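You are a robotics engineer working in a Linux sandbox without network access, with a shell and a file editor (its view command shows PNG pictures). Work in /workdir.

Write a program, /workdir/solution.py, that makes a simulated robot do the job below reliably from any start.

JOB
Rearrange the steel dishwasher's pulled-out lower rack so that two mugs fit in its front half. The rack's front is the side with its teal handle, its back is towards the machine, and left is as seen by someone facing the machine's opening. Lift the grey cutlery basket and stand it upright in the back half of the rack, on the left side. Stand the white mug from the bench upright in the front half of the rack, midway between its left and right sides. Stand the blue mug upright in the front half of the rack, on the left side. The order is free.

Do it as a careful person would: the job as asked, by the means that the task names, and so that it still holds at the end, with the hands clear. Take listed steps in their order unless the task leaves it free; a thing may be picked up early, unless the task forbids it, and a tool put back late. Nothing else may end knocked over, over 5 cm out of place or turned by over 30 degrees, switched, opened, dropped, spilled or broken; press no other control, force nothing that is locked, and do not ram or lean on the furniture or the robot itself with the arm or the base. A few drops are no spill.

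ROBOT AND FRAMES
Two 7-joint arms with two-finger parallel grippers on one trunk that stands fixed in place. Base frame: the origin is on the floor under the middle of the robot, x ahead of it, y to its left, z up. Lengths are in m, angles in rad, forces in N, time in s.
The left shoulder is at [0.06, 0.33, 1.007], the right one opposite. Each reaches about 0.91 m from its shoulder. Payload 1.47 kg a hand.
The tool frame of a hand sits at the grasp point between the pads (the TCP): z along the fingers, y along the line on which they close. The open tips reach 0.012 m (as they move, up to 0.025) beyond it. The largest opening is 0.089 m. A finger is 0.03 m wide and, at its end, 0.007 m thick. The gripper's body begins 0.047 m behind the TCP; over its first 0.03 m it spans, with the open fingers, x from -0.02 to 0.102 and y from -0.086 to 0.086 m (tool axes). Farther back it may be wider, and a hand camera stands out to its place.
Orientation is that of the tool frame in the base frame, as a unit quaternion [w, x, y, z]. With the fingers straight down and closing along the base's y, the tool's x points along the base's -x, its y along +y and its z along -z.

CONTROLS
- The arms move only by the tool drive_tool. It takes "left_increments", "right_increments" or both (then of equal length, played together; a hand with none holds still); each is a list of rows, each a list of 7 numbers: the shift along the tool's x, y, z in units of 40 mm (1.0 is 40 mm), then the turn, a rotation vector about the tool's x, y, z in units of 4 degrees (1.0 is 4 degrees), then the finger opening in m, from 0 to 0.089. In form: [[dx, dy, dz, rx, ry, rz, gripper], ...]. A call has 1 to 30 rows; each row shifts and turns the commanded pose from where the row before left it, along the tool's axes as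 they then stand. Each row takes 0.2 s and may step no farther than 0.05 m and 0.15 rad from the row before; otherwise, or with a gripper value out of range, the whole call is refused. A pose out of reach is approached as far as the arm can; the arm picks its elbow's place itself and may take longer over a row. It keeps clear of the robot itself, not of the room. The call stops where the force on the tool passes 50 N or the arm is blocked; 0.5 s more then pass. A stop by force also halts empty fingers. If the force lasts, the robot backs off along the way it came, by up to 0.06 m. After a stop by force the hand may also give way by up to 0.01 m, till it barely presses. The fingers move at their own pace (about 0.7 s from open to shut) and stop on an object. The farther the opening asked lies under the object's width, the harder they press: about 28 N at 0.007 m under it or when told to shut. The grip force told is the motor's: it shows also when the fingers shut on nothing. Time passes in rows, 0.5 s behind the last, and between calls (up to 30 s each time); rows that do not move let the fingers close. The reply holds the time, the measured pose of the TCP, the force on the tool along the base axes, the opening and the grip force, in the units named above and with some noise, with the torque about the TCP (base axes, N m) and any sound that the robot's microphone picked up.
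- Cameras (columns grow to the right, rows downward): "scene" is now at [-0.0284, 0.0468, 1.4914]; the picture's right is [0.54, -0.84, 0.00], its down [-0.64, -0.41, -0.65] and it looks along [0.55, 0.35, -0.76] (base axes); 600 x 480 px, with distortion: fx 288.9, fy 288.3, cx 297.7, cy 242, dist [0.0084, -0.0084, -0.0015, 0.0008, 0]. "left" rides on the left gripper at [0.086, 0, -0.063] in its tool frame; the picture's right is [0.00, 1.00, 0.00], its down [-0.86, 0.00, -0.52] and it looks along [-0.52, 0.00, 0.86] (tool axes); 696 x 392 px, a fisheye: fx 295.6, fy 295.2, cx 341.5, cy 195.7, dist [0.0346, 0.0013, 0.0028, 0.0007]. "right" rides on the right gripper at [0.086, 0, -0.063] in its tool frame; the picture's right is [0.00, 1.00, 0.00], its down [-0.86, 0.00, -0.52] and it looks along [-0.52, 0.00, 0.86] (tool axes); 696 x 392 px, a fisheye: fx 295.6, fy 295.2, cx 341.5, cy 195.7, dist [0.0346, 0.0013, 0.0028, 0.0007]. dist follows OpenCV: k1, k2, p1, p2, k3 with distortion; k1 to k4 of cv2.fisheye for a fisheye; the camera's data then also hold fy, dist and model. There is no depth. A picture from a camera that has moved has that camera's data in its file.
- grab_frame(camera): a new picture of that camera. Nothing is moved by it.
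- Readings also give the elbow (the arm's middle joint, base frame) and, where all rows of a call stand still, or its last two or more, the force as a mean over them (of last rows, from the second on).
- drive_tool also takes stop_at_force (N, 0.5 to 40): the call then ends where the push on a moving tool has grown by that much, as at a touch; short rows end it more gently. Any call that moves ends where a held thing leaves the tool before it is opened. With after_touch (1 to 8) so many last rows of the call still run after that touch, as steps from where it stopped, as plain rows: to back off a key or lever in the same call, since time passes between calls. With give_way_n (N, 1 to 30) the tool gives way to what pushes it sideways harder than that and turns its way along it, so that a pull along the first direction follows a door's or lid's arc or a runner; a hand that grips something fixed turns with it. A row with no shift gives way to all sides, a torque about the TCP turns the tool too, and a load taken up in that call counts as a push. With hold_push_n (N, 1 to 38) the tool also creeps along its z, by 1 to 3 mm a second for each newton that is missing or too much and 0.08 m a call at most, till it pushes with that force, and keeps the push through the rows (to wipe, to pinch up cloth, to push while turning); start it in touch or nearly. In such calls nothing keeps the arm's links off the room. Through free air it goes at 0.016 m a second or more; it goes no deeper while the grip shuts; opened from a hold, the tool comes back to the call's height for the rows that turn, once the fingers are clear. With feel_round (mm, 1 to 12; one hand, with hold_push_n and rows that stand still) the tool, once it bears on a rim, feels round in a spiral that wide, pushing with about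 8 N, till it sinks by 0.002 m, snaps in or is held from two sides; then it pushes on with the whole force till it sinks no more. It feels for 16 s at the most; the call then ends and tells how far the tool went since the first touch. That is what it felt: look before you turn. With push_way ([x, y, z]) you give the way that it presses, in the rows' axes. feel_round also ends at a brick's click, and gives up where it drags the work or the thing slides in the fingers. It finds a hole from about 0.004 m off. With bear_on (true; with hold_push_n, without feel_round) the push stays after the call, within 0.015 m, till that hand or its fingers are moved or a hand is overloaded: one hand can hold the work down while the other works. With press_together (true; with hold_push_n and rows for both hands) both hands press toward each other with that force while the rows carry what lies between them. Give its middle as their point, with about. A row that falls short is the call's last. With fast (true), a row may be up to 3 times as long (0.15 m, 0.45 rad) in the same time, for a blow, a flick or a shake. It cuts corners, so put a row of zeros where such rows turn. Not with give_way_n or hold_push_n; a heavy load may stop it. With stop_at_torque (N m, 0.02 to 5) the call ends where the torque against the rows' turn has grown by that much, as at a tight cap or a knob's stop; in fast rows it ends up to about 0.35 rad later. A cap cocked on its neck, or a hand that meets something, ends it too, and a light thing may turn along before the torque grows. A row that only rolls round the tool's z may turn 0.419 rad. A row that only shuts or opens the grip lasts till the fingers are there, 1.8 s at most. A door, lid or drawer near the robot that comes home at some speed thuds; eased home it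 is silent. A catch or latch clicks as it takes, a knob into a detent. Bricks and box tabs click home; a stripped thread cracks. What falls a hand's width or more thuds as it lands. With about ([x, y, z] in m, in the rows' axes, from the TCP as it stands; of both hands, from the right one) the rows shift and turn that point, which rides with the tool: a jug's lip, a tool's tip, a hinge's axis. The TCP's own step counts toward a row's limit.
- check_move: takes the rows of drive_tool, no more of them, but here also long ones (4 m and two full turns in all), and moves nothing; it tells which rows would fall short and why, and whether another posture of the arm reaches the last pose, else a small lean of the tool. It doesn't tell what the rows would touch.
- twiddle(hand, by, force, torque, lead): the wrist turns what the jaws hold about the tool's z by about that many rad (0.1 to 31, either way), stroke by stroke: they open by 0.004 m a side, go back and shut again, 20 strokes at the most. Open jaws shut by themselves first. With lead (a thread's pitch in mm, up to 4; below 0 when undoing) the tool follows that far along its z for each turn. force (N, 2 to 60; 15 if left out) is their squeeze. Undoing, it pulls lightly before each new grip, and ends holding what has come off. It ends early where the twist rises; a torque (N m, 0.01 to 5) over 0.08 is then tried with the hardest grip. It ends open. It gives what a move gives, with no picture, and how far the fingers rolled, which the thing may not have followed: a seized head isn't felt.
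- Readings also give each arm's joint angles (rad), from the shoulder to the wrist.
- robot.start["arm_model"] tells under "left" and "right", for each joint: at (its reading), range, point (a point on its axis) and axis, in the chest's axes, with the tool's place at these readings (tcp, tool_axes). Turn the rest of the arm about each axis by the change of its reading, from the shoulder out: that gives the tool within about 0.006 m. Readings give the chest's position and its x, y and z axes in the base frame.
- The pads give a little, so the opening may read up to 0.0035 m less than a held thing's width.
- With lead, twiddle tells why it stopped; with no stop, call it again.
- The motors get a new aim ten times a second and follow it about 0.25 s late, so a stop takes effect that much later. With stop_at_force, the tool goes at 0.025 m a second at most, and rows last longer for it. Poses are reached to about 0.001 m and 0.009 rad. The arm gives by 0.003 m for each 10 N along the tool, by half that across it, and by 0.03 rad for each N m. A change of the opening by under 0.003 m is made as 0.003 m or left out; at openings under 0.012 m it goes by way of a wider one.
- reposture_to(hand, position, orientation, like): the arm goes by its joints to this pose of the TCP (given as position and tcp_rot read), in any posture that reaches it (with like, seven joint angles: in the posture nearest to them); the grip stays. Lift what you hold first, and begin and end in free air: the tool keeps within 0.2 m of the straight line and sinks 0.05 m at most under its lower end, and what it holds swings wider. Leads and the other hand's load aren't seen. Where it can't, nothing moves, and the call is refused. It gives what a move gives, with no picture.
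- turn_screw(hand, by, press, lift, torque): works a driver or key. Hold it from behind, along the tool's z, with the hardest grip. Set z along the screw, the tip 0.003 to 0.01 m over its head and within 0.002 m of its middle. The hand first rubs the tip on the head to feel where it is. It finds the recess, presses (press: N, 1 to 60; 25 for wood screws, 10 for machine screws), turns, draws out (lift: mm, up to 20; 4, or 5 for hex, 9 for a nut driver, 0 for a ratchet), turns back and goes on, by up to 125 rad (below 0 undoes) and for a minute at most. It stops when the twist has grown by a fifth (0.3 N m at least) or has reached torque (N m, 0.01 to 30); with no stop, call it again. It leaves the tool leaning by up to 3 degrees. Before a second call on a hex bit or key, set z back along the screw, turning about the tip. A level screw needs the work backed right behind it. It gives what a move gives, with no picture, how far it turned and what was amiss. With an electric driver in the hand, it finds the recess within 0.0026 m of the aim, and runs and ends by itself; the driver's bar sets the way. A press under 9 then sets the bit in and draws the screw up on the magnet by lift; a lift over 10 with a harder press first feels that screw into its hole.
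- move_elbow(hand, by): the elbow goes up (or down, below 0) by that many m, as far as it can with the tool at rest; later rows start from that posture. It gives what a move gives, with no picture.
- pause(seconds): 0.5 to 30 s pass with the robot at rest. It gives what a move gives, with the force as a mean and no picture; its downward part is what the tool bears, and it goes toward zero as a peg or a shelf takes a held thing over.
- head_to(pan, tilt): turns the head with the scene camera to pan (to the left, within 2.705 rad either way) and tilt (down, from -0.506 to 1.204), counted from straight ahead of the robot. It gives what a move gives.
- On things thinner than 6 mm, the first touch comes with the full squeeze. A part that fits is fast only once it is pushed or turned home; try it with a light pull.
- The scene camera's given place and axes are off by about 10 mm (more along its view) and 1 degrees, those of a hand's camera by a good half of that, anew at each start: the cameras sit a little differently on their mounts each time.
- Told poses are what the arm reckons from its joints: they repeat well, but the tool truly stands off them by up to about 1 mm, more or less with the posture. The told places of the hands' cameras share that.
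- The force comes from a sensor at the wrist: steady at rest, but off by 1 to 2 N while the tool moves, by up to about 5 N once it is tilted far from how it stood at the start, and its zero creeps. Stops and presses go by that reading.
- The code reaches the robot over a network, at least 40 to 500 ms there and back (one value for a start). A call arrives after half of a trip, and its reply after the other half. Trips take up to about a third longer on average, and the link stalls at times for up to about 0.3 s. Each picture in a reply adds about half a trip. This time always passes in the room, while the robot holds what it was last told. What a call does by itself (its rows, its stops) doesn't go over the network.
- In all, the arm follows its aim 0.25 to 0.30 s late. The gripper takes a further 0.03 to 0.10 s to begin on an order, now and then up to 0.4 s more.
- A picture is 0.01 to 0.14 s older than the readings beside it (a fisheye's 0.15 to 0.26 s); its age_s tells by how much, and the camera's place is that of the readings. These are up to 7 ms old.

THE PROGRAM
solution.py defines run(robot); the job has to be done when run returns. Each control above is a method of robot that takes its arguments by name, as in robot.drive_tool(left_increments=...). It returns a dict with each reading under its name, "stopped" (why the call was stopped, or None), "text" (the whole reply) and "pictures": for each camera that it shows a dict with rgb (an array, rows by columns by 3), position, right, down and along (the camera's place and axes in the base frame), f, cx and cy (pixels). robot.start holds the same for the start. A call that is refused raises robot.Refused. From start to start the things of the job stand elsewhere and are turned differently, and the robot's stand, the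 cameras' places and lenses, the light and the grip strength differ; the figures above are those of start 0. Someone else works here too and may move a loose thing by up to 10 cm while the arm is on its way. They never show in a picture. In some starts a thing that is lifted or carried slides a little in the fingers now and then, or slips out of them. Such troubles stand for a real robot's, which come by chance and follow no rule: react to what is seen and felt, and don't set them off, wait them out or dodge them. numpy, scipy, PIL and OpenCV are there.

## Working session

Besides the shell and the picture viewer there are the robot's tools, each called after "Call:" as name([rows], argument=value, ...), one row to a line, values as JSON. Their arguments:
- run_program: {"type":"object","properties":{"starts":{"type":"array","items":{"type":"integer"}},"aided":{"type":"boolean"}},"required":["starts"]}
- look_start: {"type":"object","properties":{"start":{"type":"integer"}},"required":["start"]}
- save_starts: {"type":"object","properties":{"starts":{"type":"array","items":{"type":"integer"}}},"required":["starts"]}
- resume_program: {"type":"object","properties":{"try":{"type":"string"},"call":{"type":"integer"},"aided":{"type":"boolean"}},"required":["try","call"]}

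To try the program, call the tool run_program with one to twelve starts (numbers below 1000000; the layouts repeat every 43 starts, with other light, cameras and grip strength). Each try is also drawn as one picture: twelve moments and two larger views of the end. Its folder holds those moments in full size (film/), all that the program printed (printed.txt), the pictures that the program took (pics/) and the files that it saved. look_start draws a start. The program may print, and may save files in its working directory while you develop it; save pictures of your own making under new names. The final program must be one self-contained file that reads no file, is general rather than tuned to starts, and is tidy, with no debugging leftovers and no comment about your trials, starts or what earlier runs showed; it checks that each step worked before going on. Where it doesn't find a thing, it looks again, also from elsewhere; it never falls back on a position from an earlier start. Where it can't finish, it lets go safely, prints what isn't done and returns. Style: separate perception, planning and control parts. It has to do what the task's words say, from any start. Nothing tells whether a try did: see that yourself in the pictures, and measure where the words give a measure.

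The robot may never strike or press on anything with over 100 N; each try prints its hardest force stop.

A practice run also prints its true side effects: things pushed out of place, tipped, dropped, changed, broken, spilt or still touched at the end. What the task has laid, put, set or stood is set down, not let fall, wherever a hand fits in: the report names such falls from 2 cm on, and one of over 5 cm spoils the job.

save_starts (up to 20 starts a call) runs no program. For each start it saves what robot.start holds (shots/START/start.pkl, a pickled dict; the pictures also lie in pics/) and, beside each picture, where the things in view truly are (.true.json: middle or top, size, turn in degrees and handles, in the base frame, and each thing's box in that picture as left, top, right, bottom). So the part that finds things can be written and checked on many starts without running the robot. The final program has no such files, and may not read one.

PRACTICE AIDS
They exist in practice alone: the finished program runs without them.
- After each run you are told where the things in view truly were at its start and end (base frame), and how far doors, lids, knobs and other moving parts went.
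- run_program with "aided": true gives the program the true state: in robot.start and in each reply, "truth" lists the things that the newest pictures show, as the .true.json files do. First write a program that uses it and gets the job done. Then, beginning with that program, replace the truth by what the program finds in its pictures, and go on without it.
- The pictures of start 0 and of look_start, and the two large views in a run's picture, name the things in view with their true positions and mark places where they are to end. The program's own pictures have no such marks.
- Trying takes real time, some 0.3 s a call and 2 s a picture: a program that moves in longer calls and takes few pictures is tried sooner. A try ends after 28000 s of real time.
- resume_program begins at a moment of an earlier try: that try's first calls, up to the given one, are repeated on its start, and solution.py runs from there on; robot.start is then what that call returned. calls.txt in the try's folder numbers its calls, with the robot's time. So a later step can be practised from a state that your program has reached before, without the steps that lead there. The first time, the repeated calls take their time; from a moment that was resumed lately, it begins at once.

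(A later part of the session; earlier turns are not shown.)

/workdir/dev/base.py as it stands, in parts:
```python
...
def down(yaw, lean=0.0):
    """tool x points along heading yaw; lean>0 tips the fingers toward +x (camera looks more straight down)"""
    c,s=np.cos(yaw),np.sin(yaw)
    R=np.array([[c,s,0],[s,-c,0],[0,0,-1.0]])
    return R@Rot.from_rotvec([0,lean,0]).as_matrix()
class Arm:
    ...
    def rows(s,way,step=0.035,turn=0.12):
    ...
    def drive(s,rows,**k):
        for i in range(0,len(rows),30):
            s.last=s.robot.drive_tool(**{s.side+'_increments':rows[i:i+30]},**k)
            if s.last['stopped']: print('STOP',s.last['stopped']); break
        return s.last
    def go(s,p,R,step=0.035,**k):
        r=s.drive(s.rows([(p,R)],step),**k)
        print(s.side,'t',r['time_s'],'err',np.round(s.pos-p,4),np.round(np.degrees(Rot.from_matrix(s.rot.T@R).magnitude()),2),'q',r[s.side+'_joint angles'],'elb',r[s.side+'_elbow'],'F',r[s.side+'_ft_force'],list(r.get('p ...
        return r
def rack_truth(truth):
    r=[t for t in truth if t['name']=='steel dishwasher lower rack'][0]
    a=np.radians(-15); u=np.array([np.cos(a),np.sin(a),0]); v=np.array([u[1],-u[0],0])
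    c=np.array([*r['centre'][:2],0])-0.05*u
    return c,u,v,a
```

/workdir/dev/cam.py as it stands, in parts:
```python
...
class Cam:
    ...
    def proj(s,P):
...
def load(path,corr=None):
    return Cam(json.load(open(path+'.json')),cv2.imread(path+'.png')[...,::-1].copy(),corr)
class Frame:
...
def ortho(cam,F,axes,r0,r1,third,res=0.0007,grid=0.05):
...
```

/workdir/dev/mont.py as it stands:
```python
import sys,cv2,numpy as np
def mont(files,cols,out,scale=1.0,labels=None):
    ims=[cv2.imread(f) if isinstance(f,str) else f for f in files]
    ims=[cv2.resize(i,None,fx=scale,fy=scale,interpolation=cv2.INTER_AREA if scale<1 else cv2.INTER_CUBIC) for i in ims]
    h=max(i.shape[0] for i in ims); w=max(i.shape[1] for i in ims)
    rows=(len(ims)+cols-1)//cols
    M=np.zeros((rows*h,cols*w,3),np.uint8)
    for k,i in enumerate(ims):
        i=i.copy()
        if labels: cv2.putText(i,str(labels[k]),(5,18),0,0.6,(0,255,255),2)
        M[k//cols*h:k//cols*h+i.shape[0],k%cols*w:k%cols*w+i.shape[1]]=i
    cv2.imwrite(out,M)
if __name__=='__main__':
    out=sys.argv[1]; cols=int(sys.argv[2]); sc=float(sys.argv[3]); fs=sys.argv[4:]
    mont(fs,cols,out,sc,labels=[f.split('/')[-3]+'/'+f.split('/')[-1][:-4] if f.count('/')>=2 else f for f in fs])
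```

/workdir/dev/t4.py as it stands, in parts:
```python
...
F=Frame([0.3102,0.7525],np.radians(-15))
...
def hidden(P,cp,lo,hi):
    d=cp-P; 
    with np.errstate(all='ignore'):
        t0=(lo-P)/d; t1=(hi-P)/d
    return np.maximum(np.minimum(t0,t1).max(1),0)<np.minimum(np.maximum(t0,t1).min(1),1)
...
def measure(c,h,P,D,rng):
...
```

Call:
resume_program(try="runs/006_start1", call=38, aided=true)

```text
start 1: the program ran to its end; ended at 132 s after 46 calls; force stops 3, the hardest at 61 N; side effects: none; picture: runs/007_start1/film.png
truly, at the start (base frame, m): cutlery basket middle [0.414, 0.754, 0.946], turned 75.0 degrees; lower rack back left spot top [0.174, 0.628, 0.837], turned 75.0 degrees; mug middle [0.44, 0.307, 0.757], turned 44.0 degrees; lower rack front middle spot top [0.407, 0.727, 0.837], turned 75.0 degrees; mug middle [0.483, 0.003, 0.757], turned 176.0 degrees; lower rack front left spot top [0.367, 0.577, 0.837], turned 75.0 degrees; left basket lid middle [0.401, 0.707, 0.965], turned to -0.0 degrees (shut 0.0, open 86.0); right basket lid middle [0.426, 0.801, 0.965], turned to -0.0 degrees (shut 0.0, open 86.0); steel dishwasher lower rack middle [0.358, 0.74, 0.88], slid to 0.525 (shut 0.0, open 0.525); steel dishwasher upper rack middle [-0.155, 0.826, 1.185], slid to 0.0 (shut 0.0, open 0.44); steel dishwasher door middle [0.384, 0.733, 0.764], turned to 90.0 degrees (shut 0.0, open 90.0); steel dishwasher salt cap middle [-0.067, 0.677, 0.778], turned 90.0 degrees
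truly, at the end (base frame, m): cutlery basket middle [0.165, 0.633, 0.946], turned 75.0 degrees; mug middle [0.441, 0.292, 0.757], turned 51.0 degrees; lower rack front middle spot top [0.399, 0.729, 0.837], turned 75.0 degrees; mug middle [0.353, 0.604, 0.83], turned 101.0 degrees; lower rack front left spot top [0.359, 0.579, 0.837], turned 75.0 degrees; left basket lid middle [0.153, 0.586, 0.965], turned to -0.0 degrees (shut 0.0, open 86.0); right basket lid middle [0.178, 0.68, 0.965], turned to -0.0 degrees (shut 0.0, open 86.0); steel dishwasher lower rack middle [0.35, 0.742, 0.88], slid to 0.5166 (shut 0.0, open 0.525); steel dishwasher door middle [0.384, 0.733, 0.764], turned to 90.0 degrees (shut 0.0, open 90.0); steel dishwasher cover release key middle [0.598, 0.585, 0.812], slid to -0.0 (shut 0.0, open 0.002); steel dishwasher tablet cover middle [0.628, 0.697, 0.814], slid to 0.066 (shut 0.0, open 0.066)
truly, parts that move: left basket lid turns from 0 (shut) to 86 (open) degrees: -0 at the start, -0 to -0 on the way, -0 at the end; right basket lid turns from 0 (shut) to 86 (open) degrees: -0 at the start, -0 to -0 on the way, -0 at the end; steel dishwasher lower rack slides from 0 (shut) to 525 (open) mm: 525 at the start, 506.5 to 525 on the way, 516.6 at the end; steel dishwasher upper rack slides from 0 (shut) to 440 (open) mm: 0 at the start, 0 to 0 on the way, 0 at the end; steel dishwasher door turns from 0 (shut) to 90 (open) degrees: 90 at the start, 90 to 90 on the way, 90 at the end; steel dishwasher cover release key slides from 0 (shut) to 2 (open) mm: -0 at the start, -0 to -0 on the way, -0 at the end; steel dishwasher tablet cover slides from 0 (shut) to 66 (open) mm: 66 at the start, 66 to 66 on the way, 66 at the end
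382, -0.274, 0.112, 2.391, 0.007, 1.047, -0.215] elb [0.0349, 0.314, 1.3028] F [0.2, -0.1, -0.4] []
z [0.4201 0.4321 0.9422] 0.0
[0.14, -0.04, -0.17]
STOP stopped in row 1 (left hand): the force on the tool passed its limit at 53 N (the readings are from after the stop); the commanded pose is now the measured one
left t 92.6 err [ 0.0009  0.0056 -0.0017] 1.28 q [-0.407, -0.347, 0.129, 1.969, 0.063, 1.531, 0.148] elb [0.0159, 0.3042, 1.3] F [0.1, 0.0, 0.2] []
[{'name': 'mug', 'centre': [0.441, 0.292, 0.757], 'size': [0.116, 0.078, 0.095], 'yaw': 51.0, 'tilt': 0, 'foot_top_z': [0.71, 0.805], 'handles': [[0.475, 0.333, 0.765]]}, {'name': 'mug', 'centre': [0.483, 0.003, 0.757], 'size': [0.116, 0.078, 0.095], 'yaw': 176.0, 'tilt': 0, 'foot_top_z': [0.71, 0.805], 'handles': [[0.43, 0.007, 0.765]]}]
turn [ 0.0012 -0.0001 -0.0002] [-0.089, 0.314, 0.918, 1.449, -0.244, 1.506, 3.021] 0.0889
left t 99.7 err [-0.0002 -0.0006  0.0003] 0.28 q [-0.082, 0.347, 0.836, 1.836, -0.293, 1.082, 3.06] elb [0.1952, 0.3022, 1.2708] F [0.2, 0.0, 0.1] []
left t 101.9 err [ 0.      0.0008 -0.0001] 0.15 q [0.115, 0.415, 0.595, 1.934, -0.298, 0.88, 3.06] elb [0.2141, 0.2829, 1.258] F [0.1, -0.2, -0.1] []
left t 106.2 err [-0.0002  0.0001 -0.0004] 0.36 q [0.278, 0.52, 0.403, 1.967, -0.297, 0.714, 3.061] elb [0.2351, 0.2592, 1.2369] F [-0.1, 0.1, -0.1] []
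grip 0.0077 26.3 [-0.5, 0.4, 2.0] [-0.06, 0.22, -0.02]
left t 111.7 err [-0.0019 -0.0001 -0.0013] 0.28 q [0.328, 0.206, 0.387, 1.484, -0.084, 1.466, 2.918] elb [0.155, 0.2759, 1.2841] F [0.2, -0.2, -3.9] []
turn [-0.0005  0.0004 -0.001 ] [0.033, -0.356, -0.588, 2.009, -0.194, 1.44, -0.061] 0.0077
left t 118.9 err [ 0.0006 -0.0001  0.0008] 0.24 q [0.012, -0.335, -0.616, 2.246, -0.211, 1.18, -0.058] elb [0.0039, 0.361, 1.298] F [0.2, 0.1, -2.6] []
left t 124.4 err [ 0.001  -0.0003 -0.0003] 0.24 q [0.017, -0.188, -0.682, 2.436, -0.157, 0.857, -0.12] elb [0.046, 0.3628, 1.3021] F [2.5, -0.8, -2.0] []
z [0.3672 0.5767 0.8897] 0.0077
[2.44, -0.71, -2.29]
left t 130.8 err [ 0.     -0.0054 -0.0001] 0.29 q [0.026, -0.367, -0.59, 2.075, -0.201, 1.375, -0.059] elb [-0.003, 0.3611, 1.2959] F [0.3, -0.4, -0.5] []
[{'name': 'mug', 'centre': [0.441, 0.292, 0.757], 'size': [0.116, 0.078, 0.095], 'yaw': 51.0, 'tilt': 0, 'foot_top_z': [0.71, 0.805], 'handles': [[0.475, 0.333, 0.765]]}, {'name': 'mug', 'centre': [0.353, 0.604, 0.83], 'size': [0.116, 0.078, 0.095], 'yaw': 101.0, 'tilt': 0, 'foot_top_z': [0.783, 0.878], 'handles': [[0.342, 0.656, 0.838]]}]
```

```bash
cd /workdir && cut -c1-200 runs/007_start1/printed.txt | head -24; ls runs/007_start1/pics/*.png | xargs -n1 basename | tr '\n' ' '; python3 dev/mont.py v/a.png 4 0.72 $(ls runs/007_start1/pics/*_left.png | tail -n 22 | head -22)
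```

```text
turn [0.0013 0.0004 0.0015] [-0.281, -0.344, 0.278, 2.044, 0.098, 1.428, -0.136] 0.0889
left t 69.7 err [-0.0006  0.0001 -0.0009] 0.35 q [-0.258, -0.265, 0.305, 2.416, 0.094, 0.984, -0.117] elb [0.0368, 0.3079, 1.303] F [-0.2, -0.1, -0.2] []
left t 71.7 err [ 0.0004 -0.0004  0.0002] 0.4 q [-0.258, -0.113, 0.321, 2.532, 0.056, 0.716, -0.093] elb [0.0799, 0.3179, 1.3041] F [0.1, -0.3, -0.2] []
STOP stopped in row 3 (left hand): the force on the tool changed by as much as was asked; the commanded pose now lies on the row's line, as far along as the tool got
left t 75.0 err [ 0.0005 -0.0002  0.037 ] 0.49 q [-0.26, -0.026, 0.321, 2.562, 0.026, 0.599, -0.065] elb [0.1051, 0.3248, 1.301] F [-0.1, 0.3, 1.1] []
grip 0.0 21.8 [-0.6, 1.8, 20.6] [0.05, 0.0, -0.01]
STOP stopped in row 3 (left hand): the held thing left the tool; the commanded pose is now the measured one
left t 79.3 err [-0.001  -0.0002 -0.1911] 0.26 q [-0.246, -0.199, 0.304, 2.485, 0.073, 0.85, -0.101] elb [0.0551, 0.3131, 1.3041] F [0.1, 0.1, 0.3] []
STOP stopped in row 6 (left hand): the force on the tool passed its limit at 61 N (the readings are from after the stop); the commanded pose is now the measured one
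turn [ 0.0161 -0.3146 -0.1445] [-0.365, -0.286, 0.147, 2.424, 0.021, 1.012, -0.18] 0.0
STOP stopped in row 3 (left hand): the force on the tool passed its limit at 50 N (the readings are from after the stop); the commanded pose is now the measured one
left t 84.3 err [ 0.014  -0.2944 -0.0479] 21.43 q [-0.384, -0.276, 0.115, 2.396, 0.002, 1.04, -0.209] elb [0.035, 0.3129, 1.3028] F [-1.2, -3.7, 3.6] []
STOP stopped in row 1 (left hand): the force on the tool changed by as much as was asked; the commanded pose now lies on the row's line, as far along as the tool got
left t 86.2 err [ 0.0138 -0.2947  0.0522] 21.42 q [-0.382, -0.274, 0.112, 2.391, 0.007, 1.047, -0.215] elb [0.0349, 0.314, 1.3028] F [0.2, -0.1, -0.4] []
z [0.4201 0.4321 0.9422] 0.0
[0.14, -0.04, -0.17]
STOP stopped in row 1 (left hand): the force on the tool passed its limit at 53 N (the readings are from after the stop); the commanded pose is now the measured one
left t 92.6 err [ 0.0009  0.0056 -0.0017] 1.28 q [-0.407, -0.347, 0.129, 1.969, 0.063, 1.531, 0.148] elb [0.0159, 0.3042, 1.3] F [0.1, 0.0, 0.2] []
[{'name': 'mug', 'centre': [0.441, 0.292, 0.757], 'size': [0.116, 0.078, 0.095], 'yaw': 51.0, 'tilt': 0, 'foot_top_z': [0.71, 0.805], 'handles': [[0.475, 0.333, 0.765]]}, {'name': 'mug', 'centre': [0.
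turn [ 0.0012 -0.0001 -0.0002] [-0.089, 0.314, 0.918, 1.449, -0.244, 1.506, 3.021] 0.0889
left t 99.7 err [-0.0002 -0.0006  0.0003] 0.28 q [-0.082, 0.347, 0.836, 1.836, -0.293, 1.082, 3.06] elb [0.1952, 0.3022, 1.2708] F [0.2, 0.0, 0.1] []
left t 101.9 err [ 0.      0.0008 -0.0001] 0.15 q [0.115, 0.415, 0.595, 1.934, -0.298, 0.88, 3.06] elb [0.2141, 0.2829, 1.258] F [0.1, -0.2, -0.1] []
left t 106.2 err [-0.0002  0.0001 -0.0004] 0.36 q [0.278, 0.52, 0.403, 1.967, -0.297, 0.714, 3.061] elb [0.2351, 0.2592, 1.2369] F [-0.1, 0.1, -0.1] []
grip 0.0077 26.3 [-0.5, 0.4, 2.0] [-0.06, 0.22, -0.02]
048_left.png 051_left.png 053_left.png 055_left.png 058_left.png 061_left.png 063_left.png 065_left.png 068_left.png 070_left.png 074_left.png 076_left.png 079_left.png 081_left.png 083_left.png 086_left.png 088_left.png 090_left.png 093_left.png 096_left.png 098_left.png 102_left.png 104_left.png 
```

View /workdir/v/a.png

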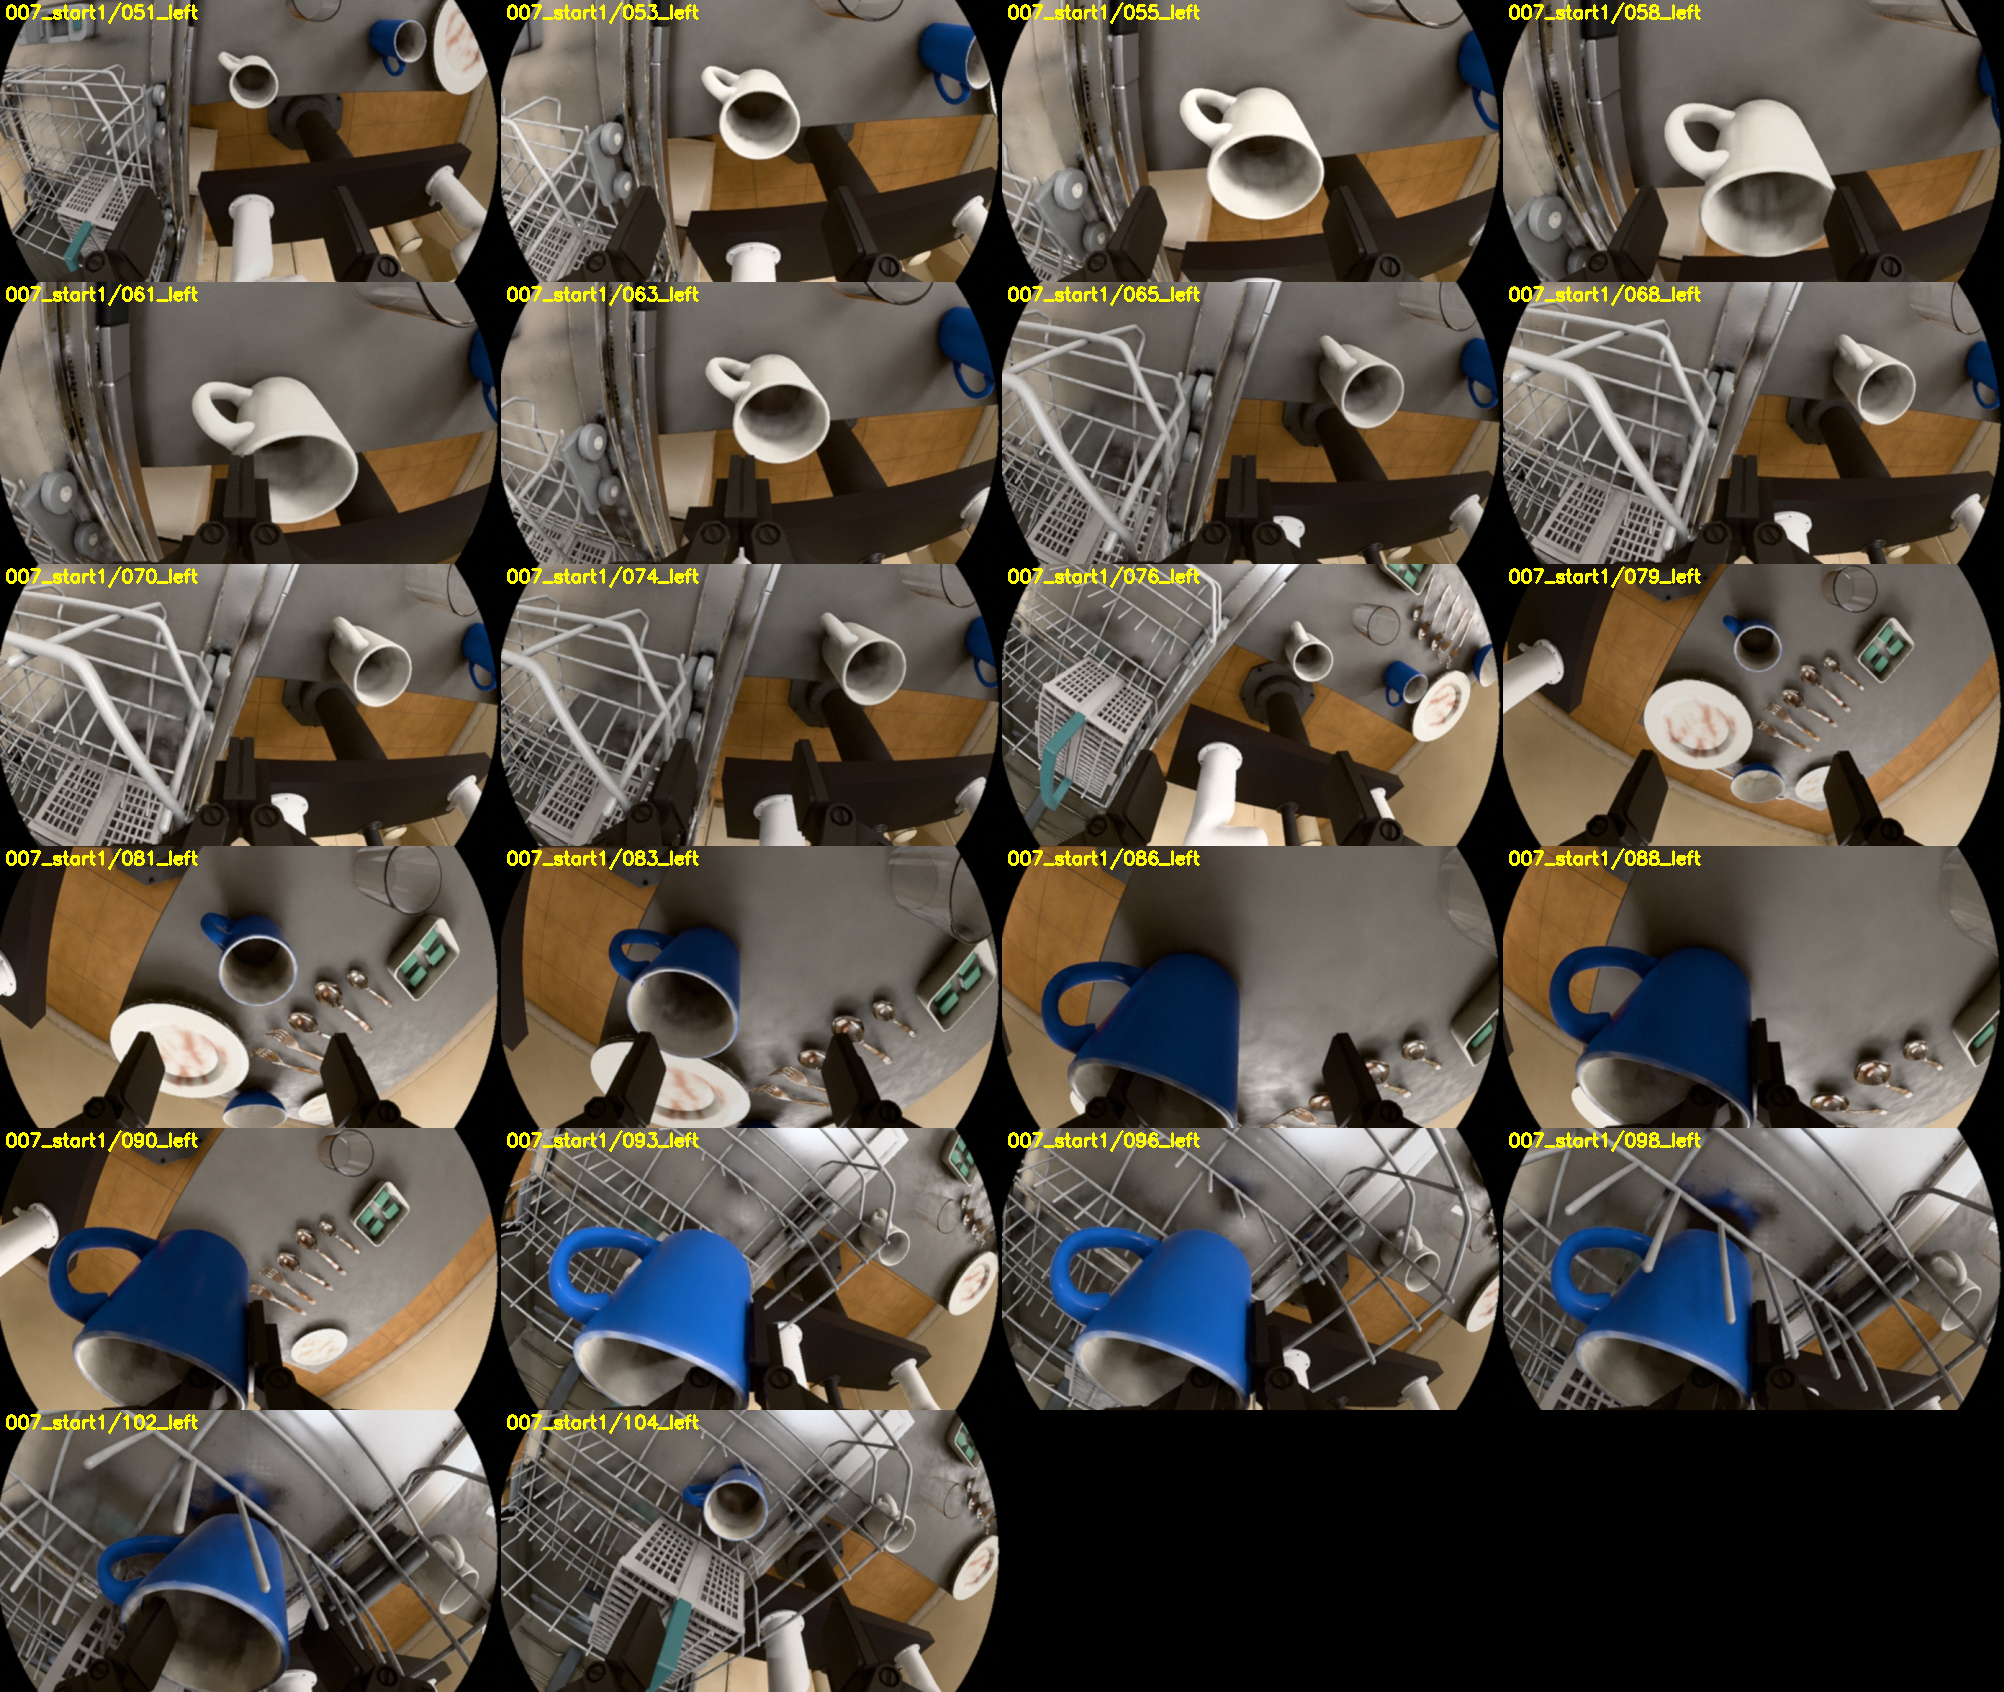

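```bash
cd /workdir && cat > dev/t6.py <<'E'
import sys; sys.path.insert(0,'dev')
from t4 import *
x=np.load('dev/x1.npy')
cs=[Cam(c.d,c.rgb,x[:6]) for c in cams]
def fitline(P0,D,free):
    o=np.zeros(2)
    for rng in (4,2.5,2):
        P=P0+o[0]*np.array(free)+[0,0,o[1]]; obs=[]
        for n,cc,h in zip(ns,cs,H):
            q,nn,ok=measure(cc,h,P,np.tile(D,(len(P),1)).astype(float),rng)
            b=np.array([0.1,-0.028,0]) if n<40 else np.array([-0.1,0.154,0])
            ok&=~hidden(P,F.L(cc.p),b+[-0.12,-0.088,0.83],b+[0.12,0.088,0.97])&~hidden(P,F.L(cc.p),b+[-0.12,-0.015,0.83],b+[0.12,0.015,1.06])
            obs.append((q,nn,ok))
        f=lambda o:np.concatenate([((c.proj(F.W((P0+o[0]*np.array(free)+[0,0,o[1]])[ok]))-q[ok])*nn[ok]).sum(1) for c,(q,nn,ok) in zip(cs,obs)])
        s=least_squares(f,o,loss='cauchy',f_scale=0.4,x_scale=0.01); o=s.x
    return (P0[0]+o[0]*np.array(free)+[0,0,o[1]]).round(4),len(s.fun),round(np.median(abs(s.fun)),2)
t=np.arange(-0.2,0.2,0.008)
for u,z in [(u,0.8345) for u in x[7:17]]+[(0.259,0.903),(0.26,0.963),(-0.259,0.903),(-0.26,0.963)]: print('T',*fitline(np.c_[t*0+u,t,t*0+z],[0,1,0],[1,0,0]))
for v,z in [(v,0.8345) for v in x[17:]]+[(0.257,0.908),(0.257,0.969),(-0.255,0.908),(-0.255,0.969)]: print('L',*fitline(np.c_[t,t*0+v,t*0+z],[1,0,0],[0,1,0]))
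E
python3 dev/t6.py
cat > dev/e4.py <<'E'
def run(robot):
    L=Arm(robot,'left')
    c,u,v,a=rack_truth([{'name':'steel dishwasher lower rack','centre':[0.358,0.7397]}])
    W=lambda U,V,Z:c+U*u+V*v+[0,0,Z]
    def snap(cam='left'): return robot.grab_frame(camera=cam)
    def turn(p,y0,y1):
        n=int(abs(y1-y0)//60)+1; p0=L.pos
        r=L.drive(L.rows([(p0+(np.array(p)-p0)*k/n,down(np.radians(y0+(y1-y0)*k/n))) for k in range(1,n+1)]))
        print('turn',np.round(L.pos-p,4),r['left_joint angles'],r['left_gripper_width'])
    y=165; d=lambda t:np.array([np.cos(np.radians(t)),np.sin(np.radians(t)),0])
    for m,h,side,V in (([0.44,0.307,0],44,1,0.004),([0.483,0.003,0],176,1,0.15)):
        ax=m-0.019*d(h); p=ax-0.0355*d(h); yaw=h+90*side
        if yaw>180: yaw-=360
        L.grip=0.04
        turn(p+[0,0,1.085],y,yaw); R=down(np.radians(yaw))
        R2=down(np.radians(yaw),0.4); L.go(ax+[0,0,1.03]-R2@[0.086,0,-0.063],R2); snap()
        L.go(p+[0,0,0.87],R); snap()
        L.go(p+[0,0,0.795],R,step=0.02,stop_at_force=8); snap()
        L.grip=0.0; r=L.drive([[0]*7]); print('grip',r['left_gripper_width'],r['left_grasp_force'],r['left_ft_force'],r['left_moment']); snap()
        L.go(p+[0,0,1.085],R); snap()
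        y=165; turn(W(0.18,V+0.0355,1.085),yaw,y); R=down(np.radians(y)); snap()
        L.go(W(0.199,V+0.0355,1.01),R); snap()
        L.go(W(0.199,V+0.0355,0.945),R,step=0.01,stop_at_force=5)
        L.go(W(0.192,V+0.0355,0.935),R,step=0.01,stop_at_force=5); snap()
        r=L.go(W(0.192,V+0.0355,0.91),R,step=0.005,stop_at_force=5); print('z',L.pos,r['left_gripper_width'])
        r=robot.pause(seconds=0.5); print(r['left_mean force'],r['left_moment']); snap()
        L.grip=0.025; L.drive([[0]*6+[0.025]]); snap()
        L.go(L.pos+[0,0,0.15],R); robot.pause(seconds=5); g=snap(); print([t for t in g['truth'] if t['name']=='mug'])
E
cat dev/base.py dev/e4.py > solution.py
```

```text
T [-0.2132 -0.2     0.8372] 133 0.25
T [-0.1843 -0.2     0.8365] 140 0.25
T [-0.145  -0.2     0.8349] 151 0.24
T [-0.0549 -0.2     0.8343] 230 0.25
T [-0.0144 -0.2     0.8352] 161 0.24
T [ 0.0159 -0.2     0.835 ] 161 0.25
T [ 0.0561 -0.2     0.8352] 169 0.25
T [ 0.1465 -0.2     0.8349] 173 0.51
T [ 0.1843 -0.2     0.8364] 114 0.46
T [ 0.2146 -0.2     0.8363] 117 0.26
T [ 0.2556 -0.2     0.9004] 71 0.32
T [ 0.2484 -0.2     0.971 ] 102 0.98
T [-0.2467 -0.2     0.9015] 64 0.3
T [-0.3115 -0.2     0.931 ] 87 0.63
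L [-0.2    -0.236   0.8312] 114 0.26
L [-0.2    -0.1964  0.8294] 120 0.25
L [-0.2    -0.1088  0.8326] 80 0.25
L [-0.2     0.001   0.8322] 92 0.26
L [-0.2     0.0792  0.8338] 268 0.27
L [-0.2     0.196   0.8344] 331 0.25
L [-0.2     0.2368  0.8347] 339 0.5
L [-0.2     0.2564  0.9093] 329 0.25
L [-0.2     0.2578  0.9687] 275 0.25
L [-0.2    -0.2552  0.908 ] 199 0.25
L [-0.2    -0.2579  0.966 ] 127 0.25
```

Call:
resume_program(try="runs/006_start1", call=38, aided=true)

```text
start 1: the program ran to its end; ended at 164 s after 54 calls; force stops 0; side effects: none; picture: runs/008_start1/film.png
truly, at the start (base frame, m): cutlery basket middle [0.414, 0.754, 0.946], turned 75.0 degrees; lower rack back left spot top [0.174, 0.628, 0.837], turned 75.0 degrees; mug middle [0.44, 0.307, 0.757], turned 44.0 degrees; lower rack front middle spot top [0.407, 0.727, 0.837], turned 75.0 degrees; mug middle [0.483, 0.003, 0.757], turned 176.0 degrees; lower rack front left spot top [0.367, 0.577, 0.837], turned 75.0 degrees; left basket lid middle [0.401, 0.707, 0.965], turned to -0.0 degrees (shut 0.0, open 86.0); right basket lid middle [0.426, 0.801, 0.965], turned to -0.0 degrees (shut 0.0, open 86.0); steel dishwasher lower rack middle [0.358, 0.74, 0.88], slid to 0.525 (shut 0.0, open 0.525); steel dishwasher upper rack middle [-0.155, 0.826, 1.185], slid to 0.0 (shut 0.0, open 0.44); steel dishwasher door middle [0.384, 0.733, 0.764], turned to 90.0 degrees (shut 0.0, open 90.0); steel dishwasher salt cap middle [-0.067, 0.677, 0.778], turned 90.0 degrees
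truly, at the end (base frame, m): cutlery basket middle [0.173, 0.631, 0.946], turned 75.0 degrees; mug middle [0.498, 0.716, 0.884], turned 75.0 degrees; lower rack front middle spot top [0.407, 0.727, 0.837], turned 75.0 degrees; mug middle [0.433, -0.024, 0.757], turned 175.0 degrees; lower rack front left spot top [0.367, 0.577, 0.837], turned 75.0 degrees; steel dishwasher lower rack middle [0.358, 0.74, 0.88], slid to 0.525 (shut 0.0, open 0.525); steel dishwasher cover release key middle [0.598, 0.585, 0.812], slid to -0.0 (shut 0.0, open 0.002); left basket lid middle [0.16, 0.584, 0.965], turned to -0.0 degrees (shut 0.0, open 86.0); right basket lid middle [0.185, 0.678, 0.965], turned to -0.0 degrees (shut 0.0, open 86.0); steel dishwasher tablet cover middle [0.628, 0.697, 0.814], slid to 0.066 (shut 0.0, open 0.066); steel dishwasher door middle [0.384, 0.733, 0.764], turned to 90.0 degrees (shut 0.0, open 90.0)
truly, parts that move: left basket lid turns from 0 (shut) to 86 (open) degrees: -0 at the start, -0 to -0 on the way, -0 at the end; right basket lid turns from 0 (shut) to 86 (open) degrees: -0 at the start, -0 to -0 on the way, -0 at the end; steel dishwasher lower rack slides from 0 (shut) to 525 (open) mm: 525 at the start, 525 to 525 on the way, 525 at the end; steel dishwasher upper rack slides from 0 (shut) to 440 (open) mm: 0 at the start, 0 to 0 on the way, 0 at the end; steel dishwasher door turns from 0 (shut) to 90 (open) degrees: 90 at the start, 90 to 90 on the way, 90 at the end; steel dishwasher cover release key slides from 0 (shut) to 2 (open) mm: -0 at the start, -0 to -0 on the way, -0 at the end; steel dishwasher tablet cover slides from 0 (shut) to 66 (open) mm: 66 at the start, 66 to 66 on the way, 66 at the end
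.21] [-0.04, 0.06, 0.02]
left t 99.7 err [-0.0005  0.001  -0.0003] 0.33 q [-0.929, 0.234, 0.305, 1.461, -0.068, 1.459, 2.25] elb [0.142, 0.4138, 1.28] F [0.1, 0.0, -0.4] []
[{'name': 'mug', 'centre': [0.498, 0.716, 0.884], 'size': [0.116, 0.078, 0.095], 'yaw': 75.0, 'tilt': 0, 'foot_top_z': [0.837, 0.932], 'handles': [[0.512, 0.768, 0.892]]}, {'name': 'mug', 'centre': [0.483, 0.003, 0.757], 'size': [0.116, 0.078, 0.095], 'yaw': 176.0, 'tilt': 0, 'foot_top_z': [0.71, 0.805], 'handles': [[0.43, 0.007, 0.765]]}]
turn [0.0014 0.0004 0.0015] [0.056, 0.527, 0.852, 1.145, -0.382, 1.63, -0.824] 0.0399
left t 118.0 err [ 0.0002  0.0002 -0.0011] 0.33 q [-0.63, 0.234, 1.108, 2.073, 0.216, 0.817, -1.326] elb [0.1612, 0.3459, 1.2869] F [0.0, 0.5, 0.1] []
left t 120.5 err [-0.0011 -0.0012 -0.0001] 0.49 q [0.019, 0.583, 0.721, 1.688, -0.433, 1.04, -0.766] elb [0.253, 0.2922, 1.2299] F [-0.2, -0.2, -0.4] []
left t 125.0 err [ 0.0006  0.0002 -0.0003] 0.2 q [0.065, 0.696, 0.642, 1.731, -0.515, 0.892, -0.71] elb [0.2779, 0.2841, 1.2049] F [0.0, 0.0, 0.0] []
grip 0.0 21.9 [0.0, 0.0, 0.0] [0.0, 0.01, 0.0]
left t 130.5 err [-0.0003  0.0005  0.0002] 0.2 q [0.106, 0.48, 0.745, 1.176, -0.318, 1.597, -0.857] elb [0.225, 0.2771, 1.249] F [0.2, 0.2, -0.4] []
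turn [0.0006 0.0001 0.0008] [-0.824, -0.192, 0.305, 1.895, 0.058, 1.429, 2.346] 0.0
left t 143.0 err [ 0.0001 -0.0005  0.    ] 0.24 q [-0.798, -0.138, 0.328, 2.058, 0.045, 1.213, 2.388] elb [0.0779, 0.3248, 1.3041] F [0.0, 0.0, -0.1] []
left t 147.0 err [-0.      0.0005 -0.0002] 0.21 q [-0.787, -0.082, 0.326, 2.196, 0.03, 1.025, 2.4] elb [0.0899, 0.3361, 1.3031] F [0.1, 0.1, -0.1] []
left t 148.4 err [-0.0001  0.0005  0.0005] 0.32 q [-0.791, -0.091, 0.319, 2.231, 0.031, 0.995, 2.396] elb [0.088, 0.3351, 1.3029] F [0.1, 0.1, -0.1] []
left t 151.1 err [ 0.0001 -0.0006 -0.0001] 0.45 q [-0.787, -0.054, 0.318, 2.272, 0.03, 0.92, 2.389] elb [0.096, 0.3418, 1.302] F [0.2, 0.0, -0.2] []
z [0.4473 0.5232 0.9099] 0.0
[0.05, 0.02, -0.23] [-0.02, 0.0, -0.01]
left t 157.0 err [ 0.0002 -0.0008 -0.0003] 0.26 q [-0.771, -0.169, 0.284, 1.95, 0.047, 1.351, 2.375] elb [0.07, 0.32, 1.3039] F [0.1, 0.5, -0.4] []
[{'name': 'mug', 'centre': [0.498, 0.716, 0.884], 'size': [0.116, 0.078, 0.095], 'yaw': 75.0, 'tilt': 0, 'foot_top_z': [0.837, 0.932], 'handles': [[0.512, 0.768, 0.892]]}, {'name': 'mug', 'centre': [0.433, -0.024, 0.757], 'size': [0.116, 0.078, 0.095], 'yaw': 175.0, 'tilt': 0, 'foot_top_z': [0.71, 0.805], 'handles': [[0.38, -0.019, 0.765]]}]
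```

```bash
cd /workdir && cut -c1-170 runs/008_start1/printed.txt | head -16; python3 dev/mont.py v/a.png 4 0.72 $(ls runs/008_start1/pics/*_left.png | tail -n +2 | head -16)
```

```text
turn [ 0.0002 -0.0001  0.    ] [-0.609, -0.555, 0.578, 2.114, 0.291, 1.515, 2.218] 0.0395
left t 65.8 err [ 0.0015 -0.0002  0.0011] 0.33 q [-0.653, 0.204, 1.011, 1.957, -0.335, 1.457, 2.826] elb [0.156, 0.3479, 1.2879] F [0.0, -0.2, -0.1] []
left t 68.1 err [0.0002 0.0008 0.    ] 0.49 q [-0.648, -0.389, 0.829, 2.608, 0.377, 0.841, 2.217] elb [0.0209, 0.2519, 1.292] F [0.5, -0.2, 0.1] []
left t 72.5 err [-0.0001 -0.0006  0.0001] 0.25 q [-0.777, -0.106, 0.983, 2.69, 0.182, 0.515, 2.386] elb [0.089, 0.2971, 1.301] F [0.1, 0.1, 0.0] []
grip 0.0073 26.2 [0.4, -0.2, 0.8] [0.1, -0.11, -0.01]
left t 78.0 err [ 0.0021  0.0013 -0.0005] 0.61 q [-0.644, -0.557, 0.595, 2.11, 0.307, 1.52, 2.201] elb [-0.0171, 0.2358, 1.279] F [0.3, 0.1, -3.1] []
turn [-0.0006 -0.0002  0.0015] [-0.935, 0.206, 0.293, 1.454, -0.063, 1.491, 2.238] 0.0073
left t 84.9 err [0.0002 0.     0.0002] 0.18 q [-0.979, 0.25, 0.372, 1.625, -0.096, 1.286, 2.292] elb [0.1421, 0.4188, 1.279] F [-0.2, 0.2, -2.5] []
left t 89.1 err [-0.0005 -0.0003 -0.0001] 0.52 q [-0.97, 0.283, 0.349, 1.765, -0.096, 1.114, 2.29] elb [0.1479, 0.4259, 1.275] F [0.1, 0.1, -3.0] []
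left t 90.6 err [ 0.0003  0.0001 -0.0001] 0.26 q [-0.974, 0.276, 0.342, 1.805, -0.101, 1.075, 2.285] elb [0.1458, 0.425, 1.2759] F [0.1, 0.1, -3.3] []
STOP stopped in row 5 (left hand): the force on the tool changed by as much as was asked; the commanded pose now lies on the row's line, as far along as the tool got
left t 93.1 err [-0.      0.0003  0.0132] 0.37 q [-0.963, 0.288, 0.332, 1.822, -0.115, 1.047, 2.295] elb [0.149, 0.4281, 1.2741] F [0.1, 0.3, -2.2] []
z [0.4849 0.6651 0.9232] 0.0073
[-0.03, 0.31, -2.21] [-0.04, 0.06, 0.02]
left t 99.7 err [-0.0005  0.001  -0.0003] 0.33 q [-0.929, 0.234, 0.305, 1.461, -0.068, 1.459, 2.25] elb [0.142, 0.4138, 1.28] F [0.1, 0.0, -0.4] []
[{'name': 'mug', 'centre': [0.498, 0.716, 0.884], 'size': [0.116, 0.078, 0.095], 'yaw': 75.0, 'tilt': 0, 'foot_top_z': [0.837, 0.932], 'handles': [[0.512, 0.768, 0.892]]}
```

View /workdir/v/a.png

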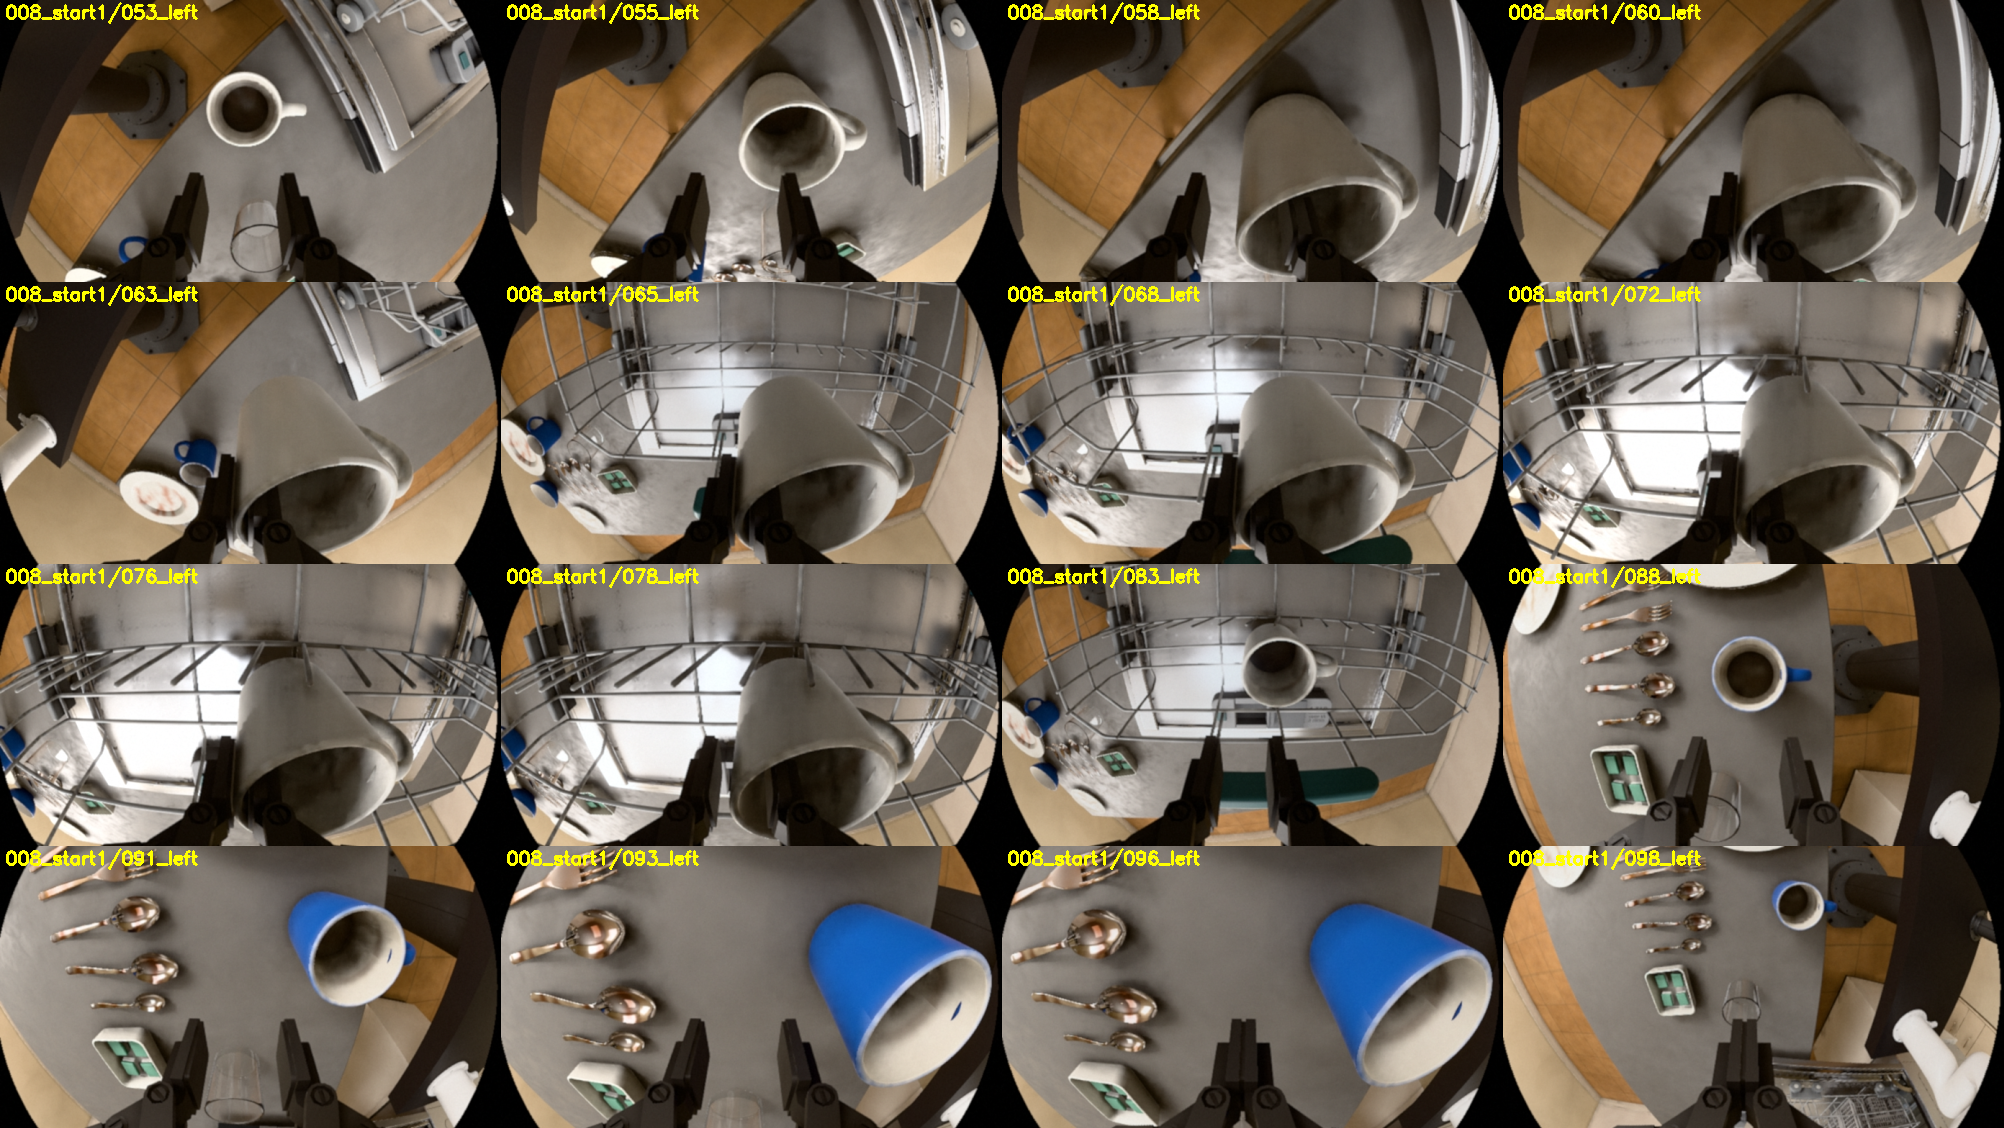

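```bash
cd /workdir && cat > dev/t7.py <<'E'
import sys; sys.path.insert(0,'dev')
from cam import *; from mont import mont
x=np.load('dev/x1.npy')
d=lambda t:np.array([np.cos(np.radians(t)),np.sin(np.radians(t)),0])
ims=[]
def view(run,n,ax,h,axes,r0,r1,third):
    c=load(f'runs/{run}/pics/{n:03d}_left',x[:6]); F=Frame(ax,np.radians(h)); im=ortho(c,F,axes,r0,r1,third,res=0.0003)
    ims.append(im)
w=np.array([0.44,0.307,0])-0.019*d(44); b=np.array([0.483,0.003,0])-0.019*d(176)
view('008_start1',53,w,44,(0,1),(-0.05,0.1),(-0.06,0.06),0.805)
view('008_start1',88,b,176,(0,1),(-0.05,0.1),(-0.06,0.06),0.805)
view('007_start1',83,b,176,(0,2),(-0.05,0.1),(0.82,0.70),0)
view('007_start1',86,b,176,(0,2),(-0.05,0.1),(0.82,0.70),0)
mont(ims,4,'v/a.png'); ims=[]
F=Frame([0.3102,0.7525],np.radians(-15))
ims.append(ortho(load('runs/006_start1/pics/007_left',x[:6]),F,(0,1),(-0.03,0.3),(-0.13,0.1),0.966,res=0.0005))
ims.append(ortho(load('runs/006_start1/pics/007_left',x[:6]),F,(0,1),(-0.03,0.3),(-0.13,0.1),1.04,res=0.0005))
ims.append(ortho(load('runs/006_start1/pics/017_left',x[:6]),F,(0,2),(-0.03,0.3),(1.07,0.84),-0.017,res=0.0005))
A=cv2.imread('v/a.png'); mont(ims,3,'v/b.png'); B=cv2.imread('v/b.png'); W=max(A.shape[1],B.shape[1])
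cv2.imwrite('v/a.png',np.vstack([np.pad(i,((0,0),(0,W-i.shape[1]),(0,0))) for i in (A,B)]))
E
python3 dev/t7.py
```

```text
(no output)
```

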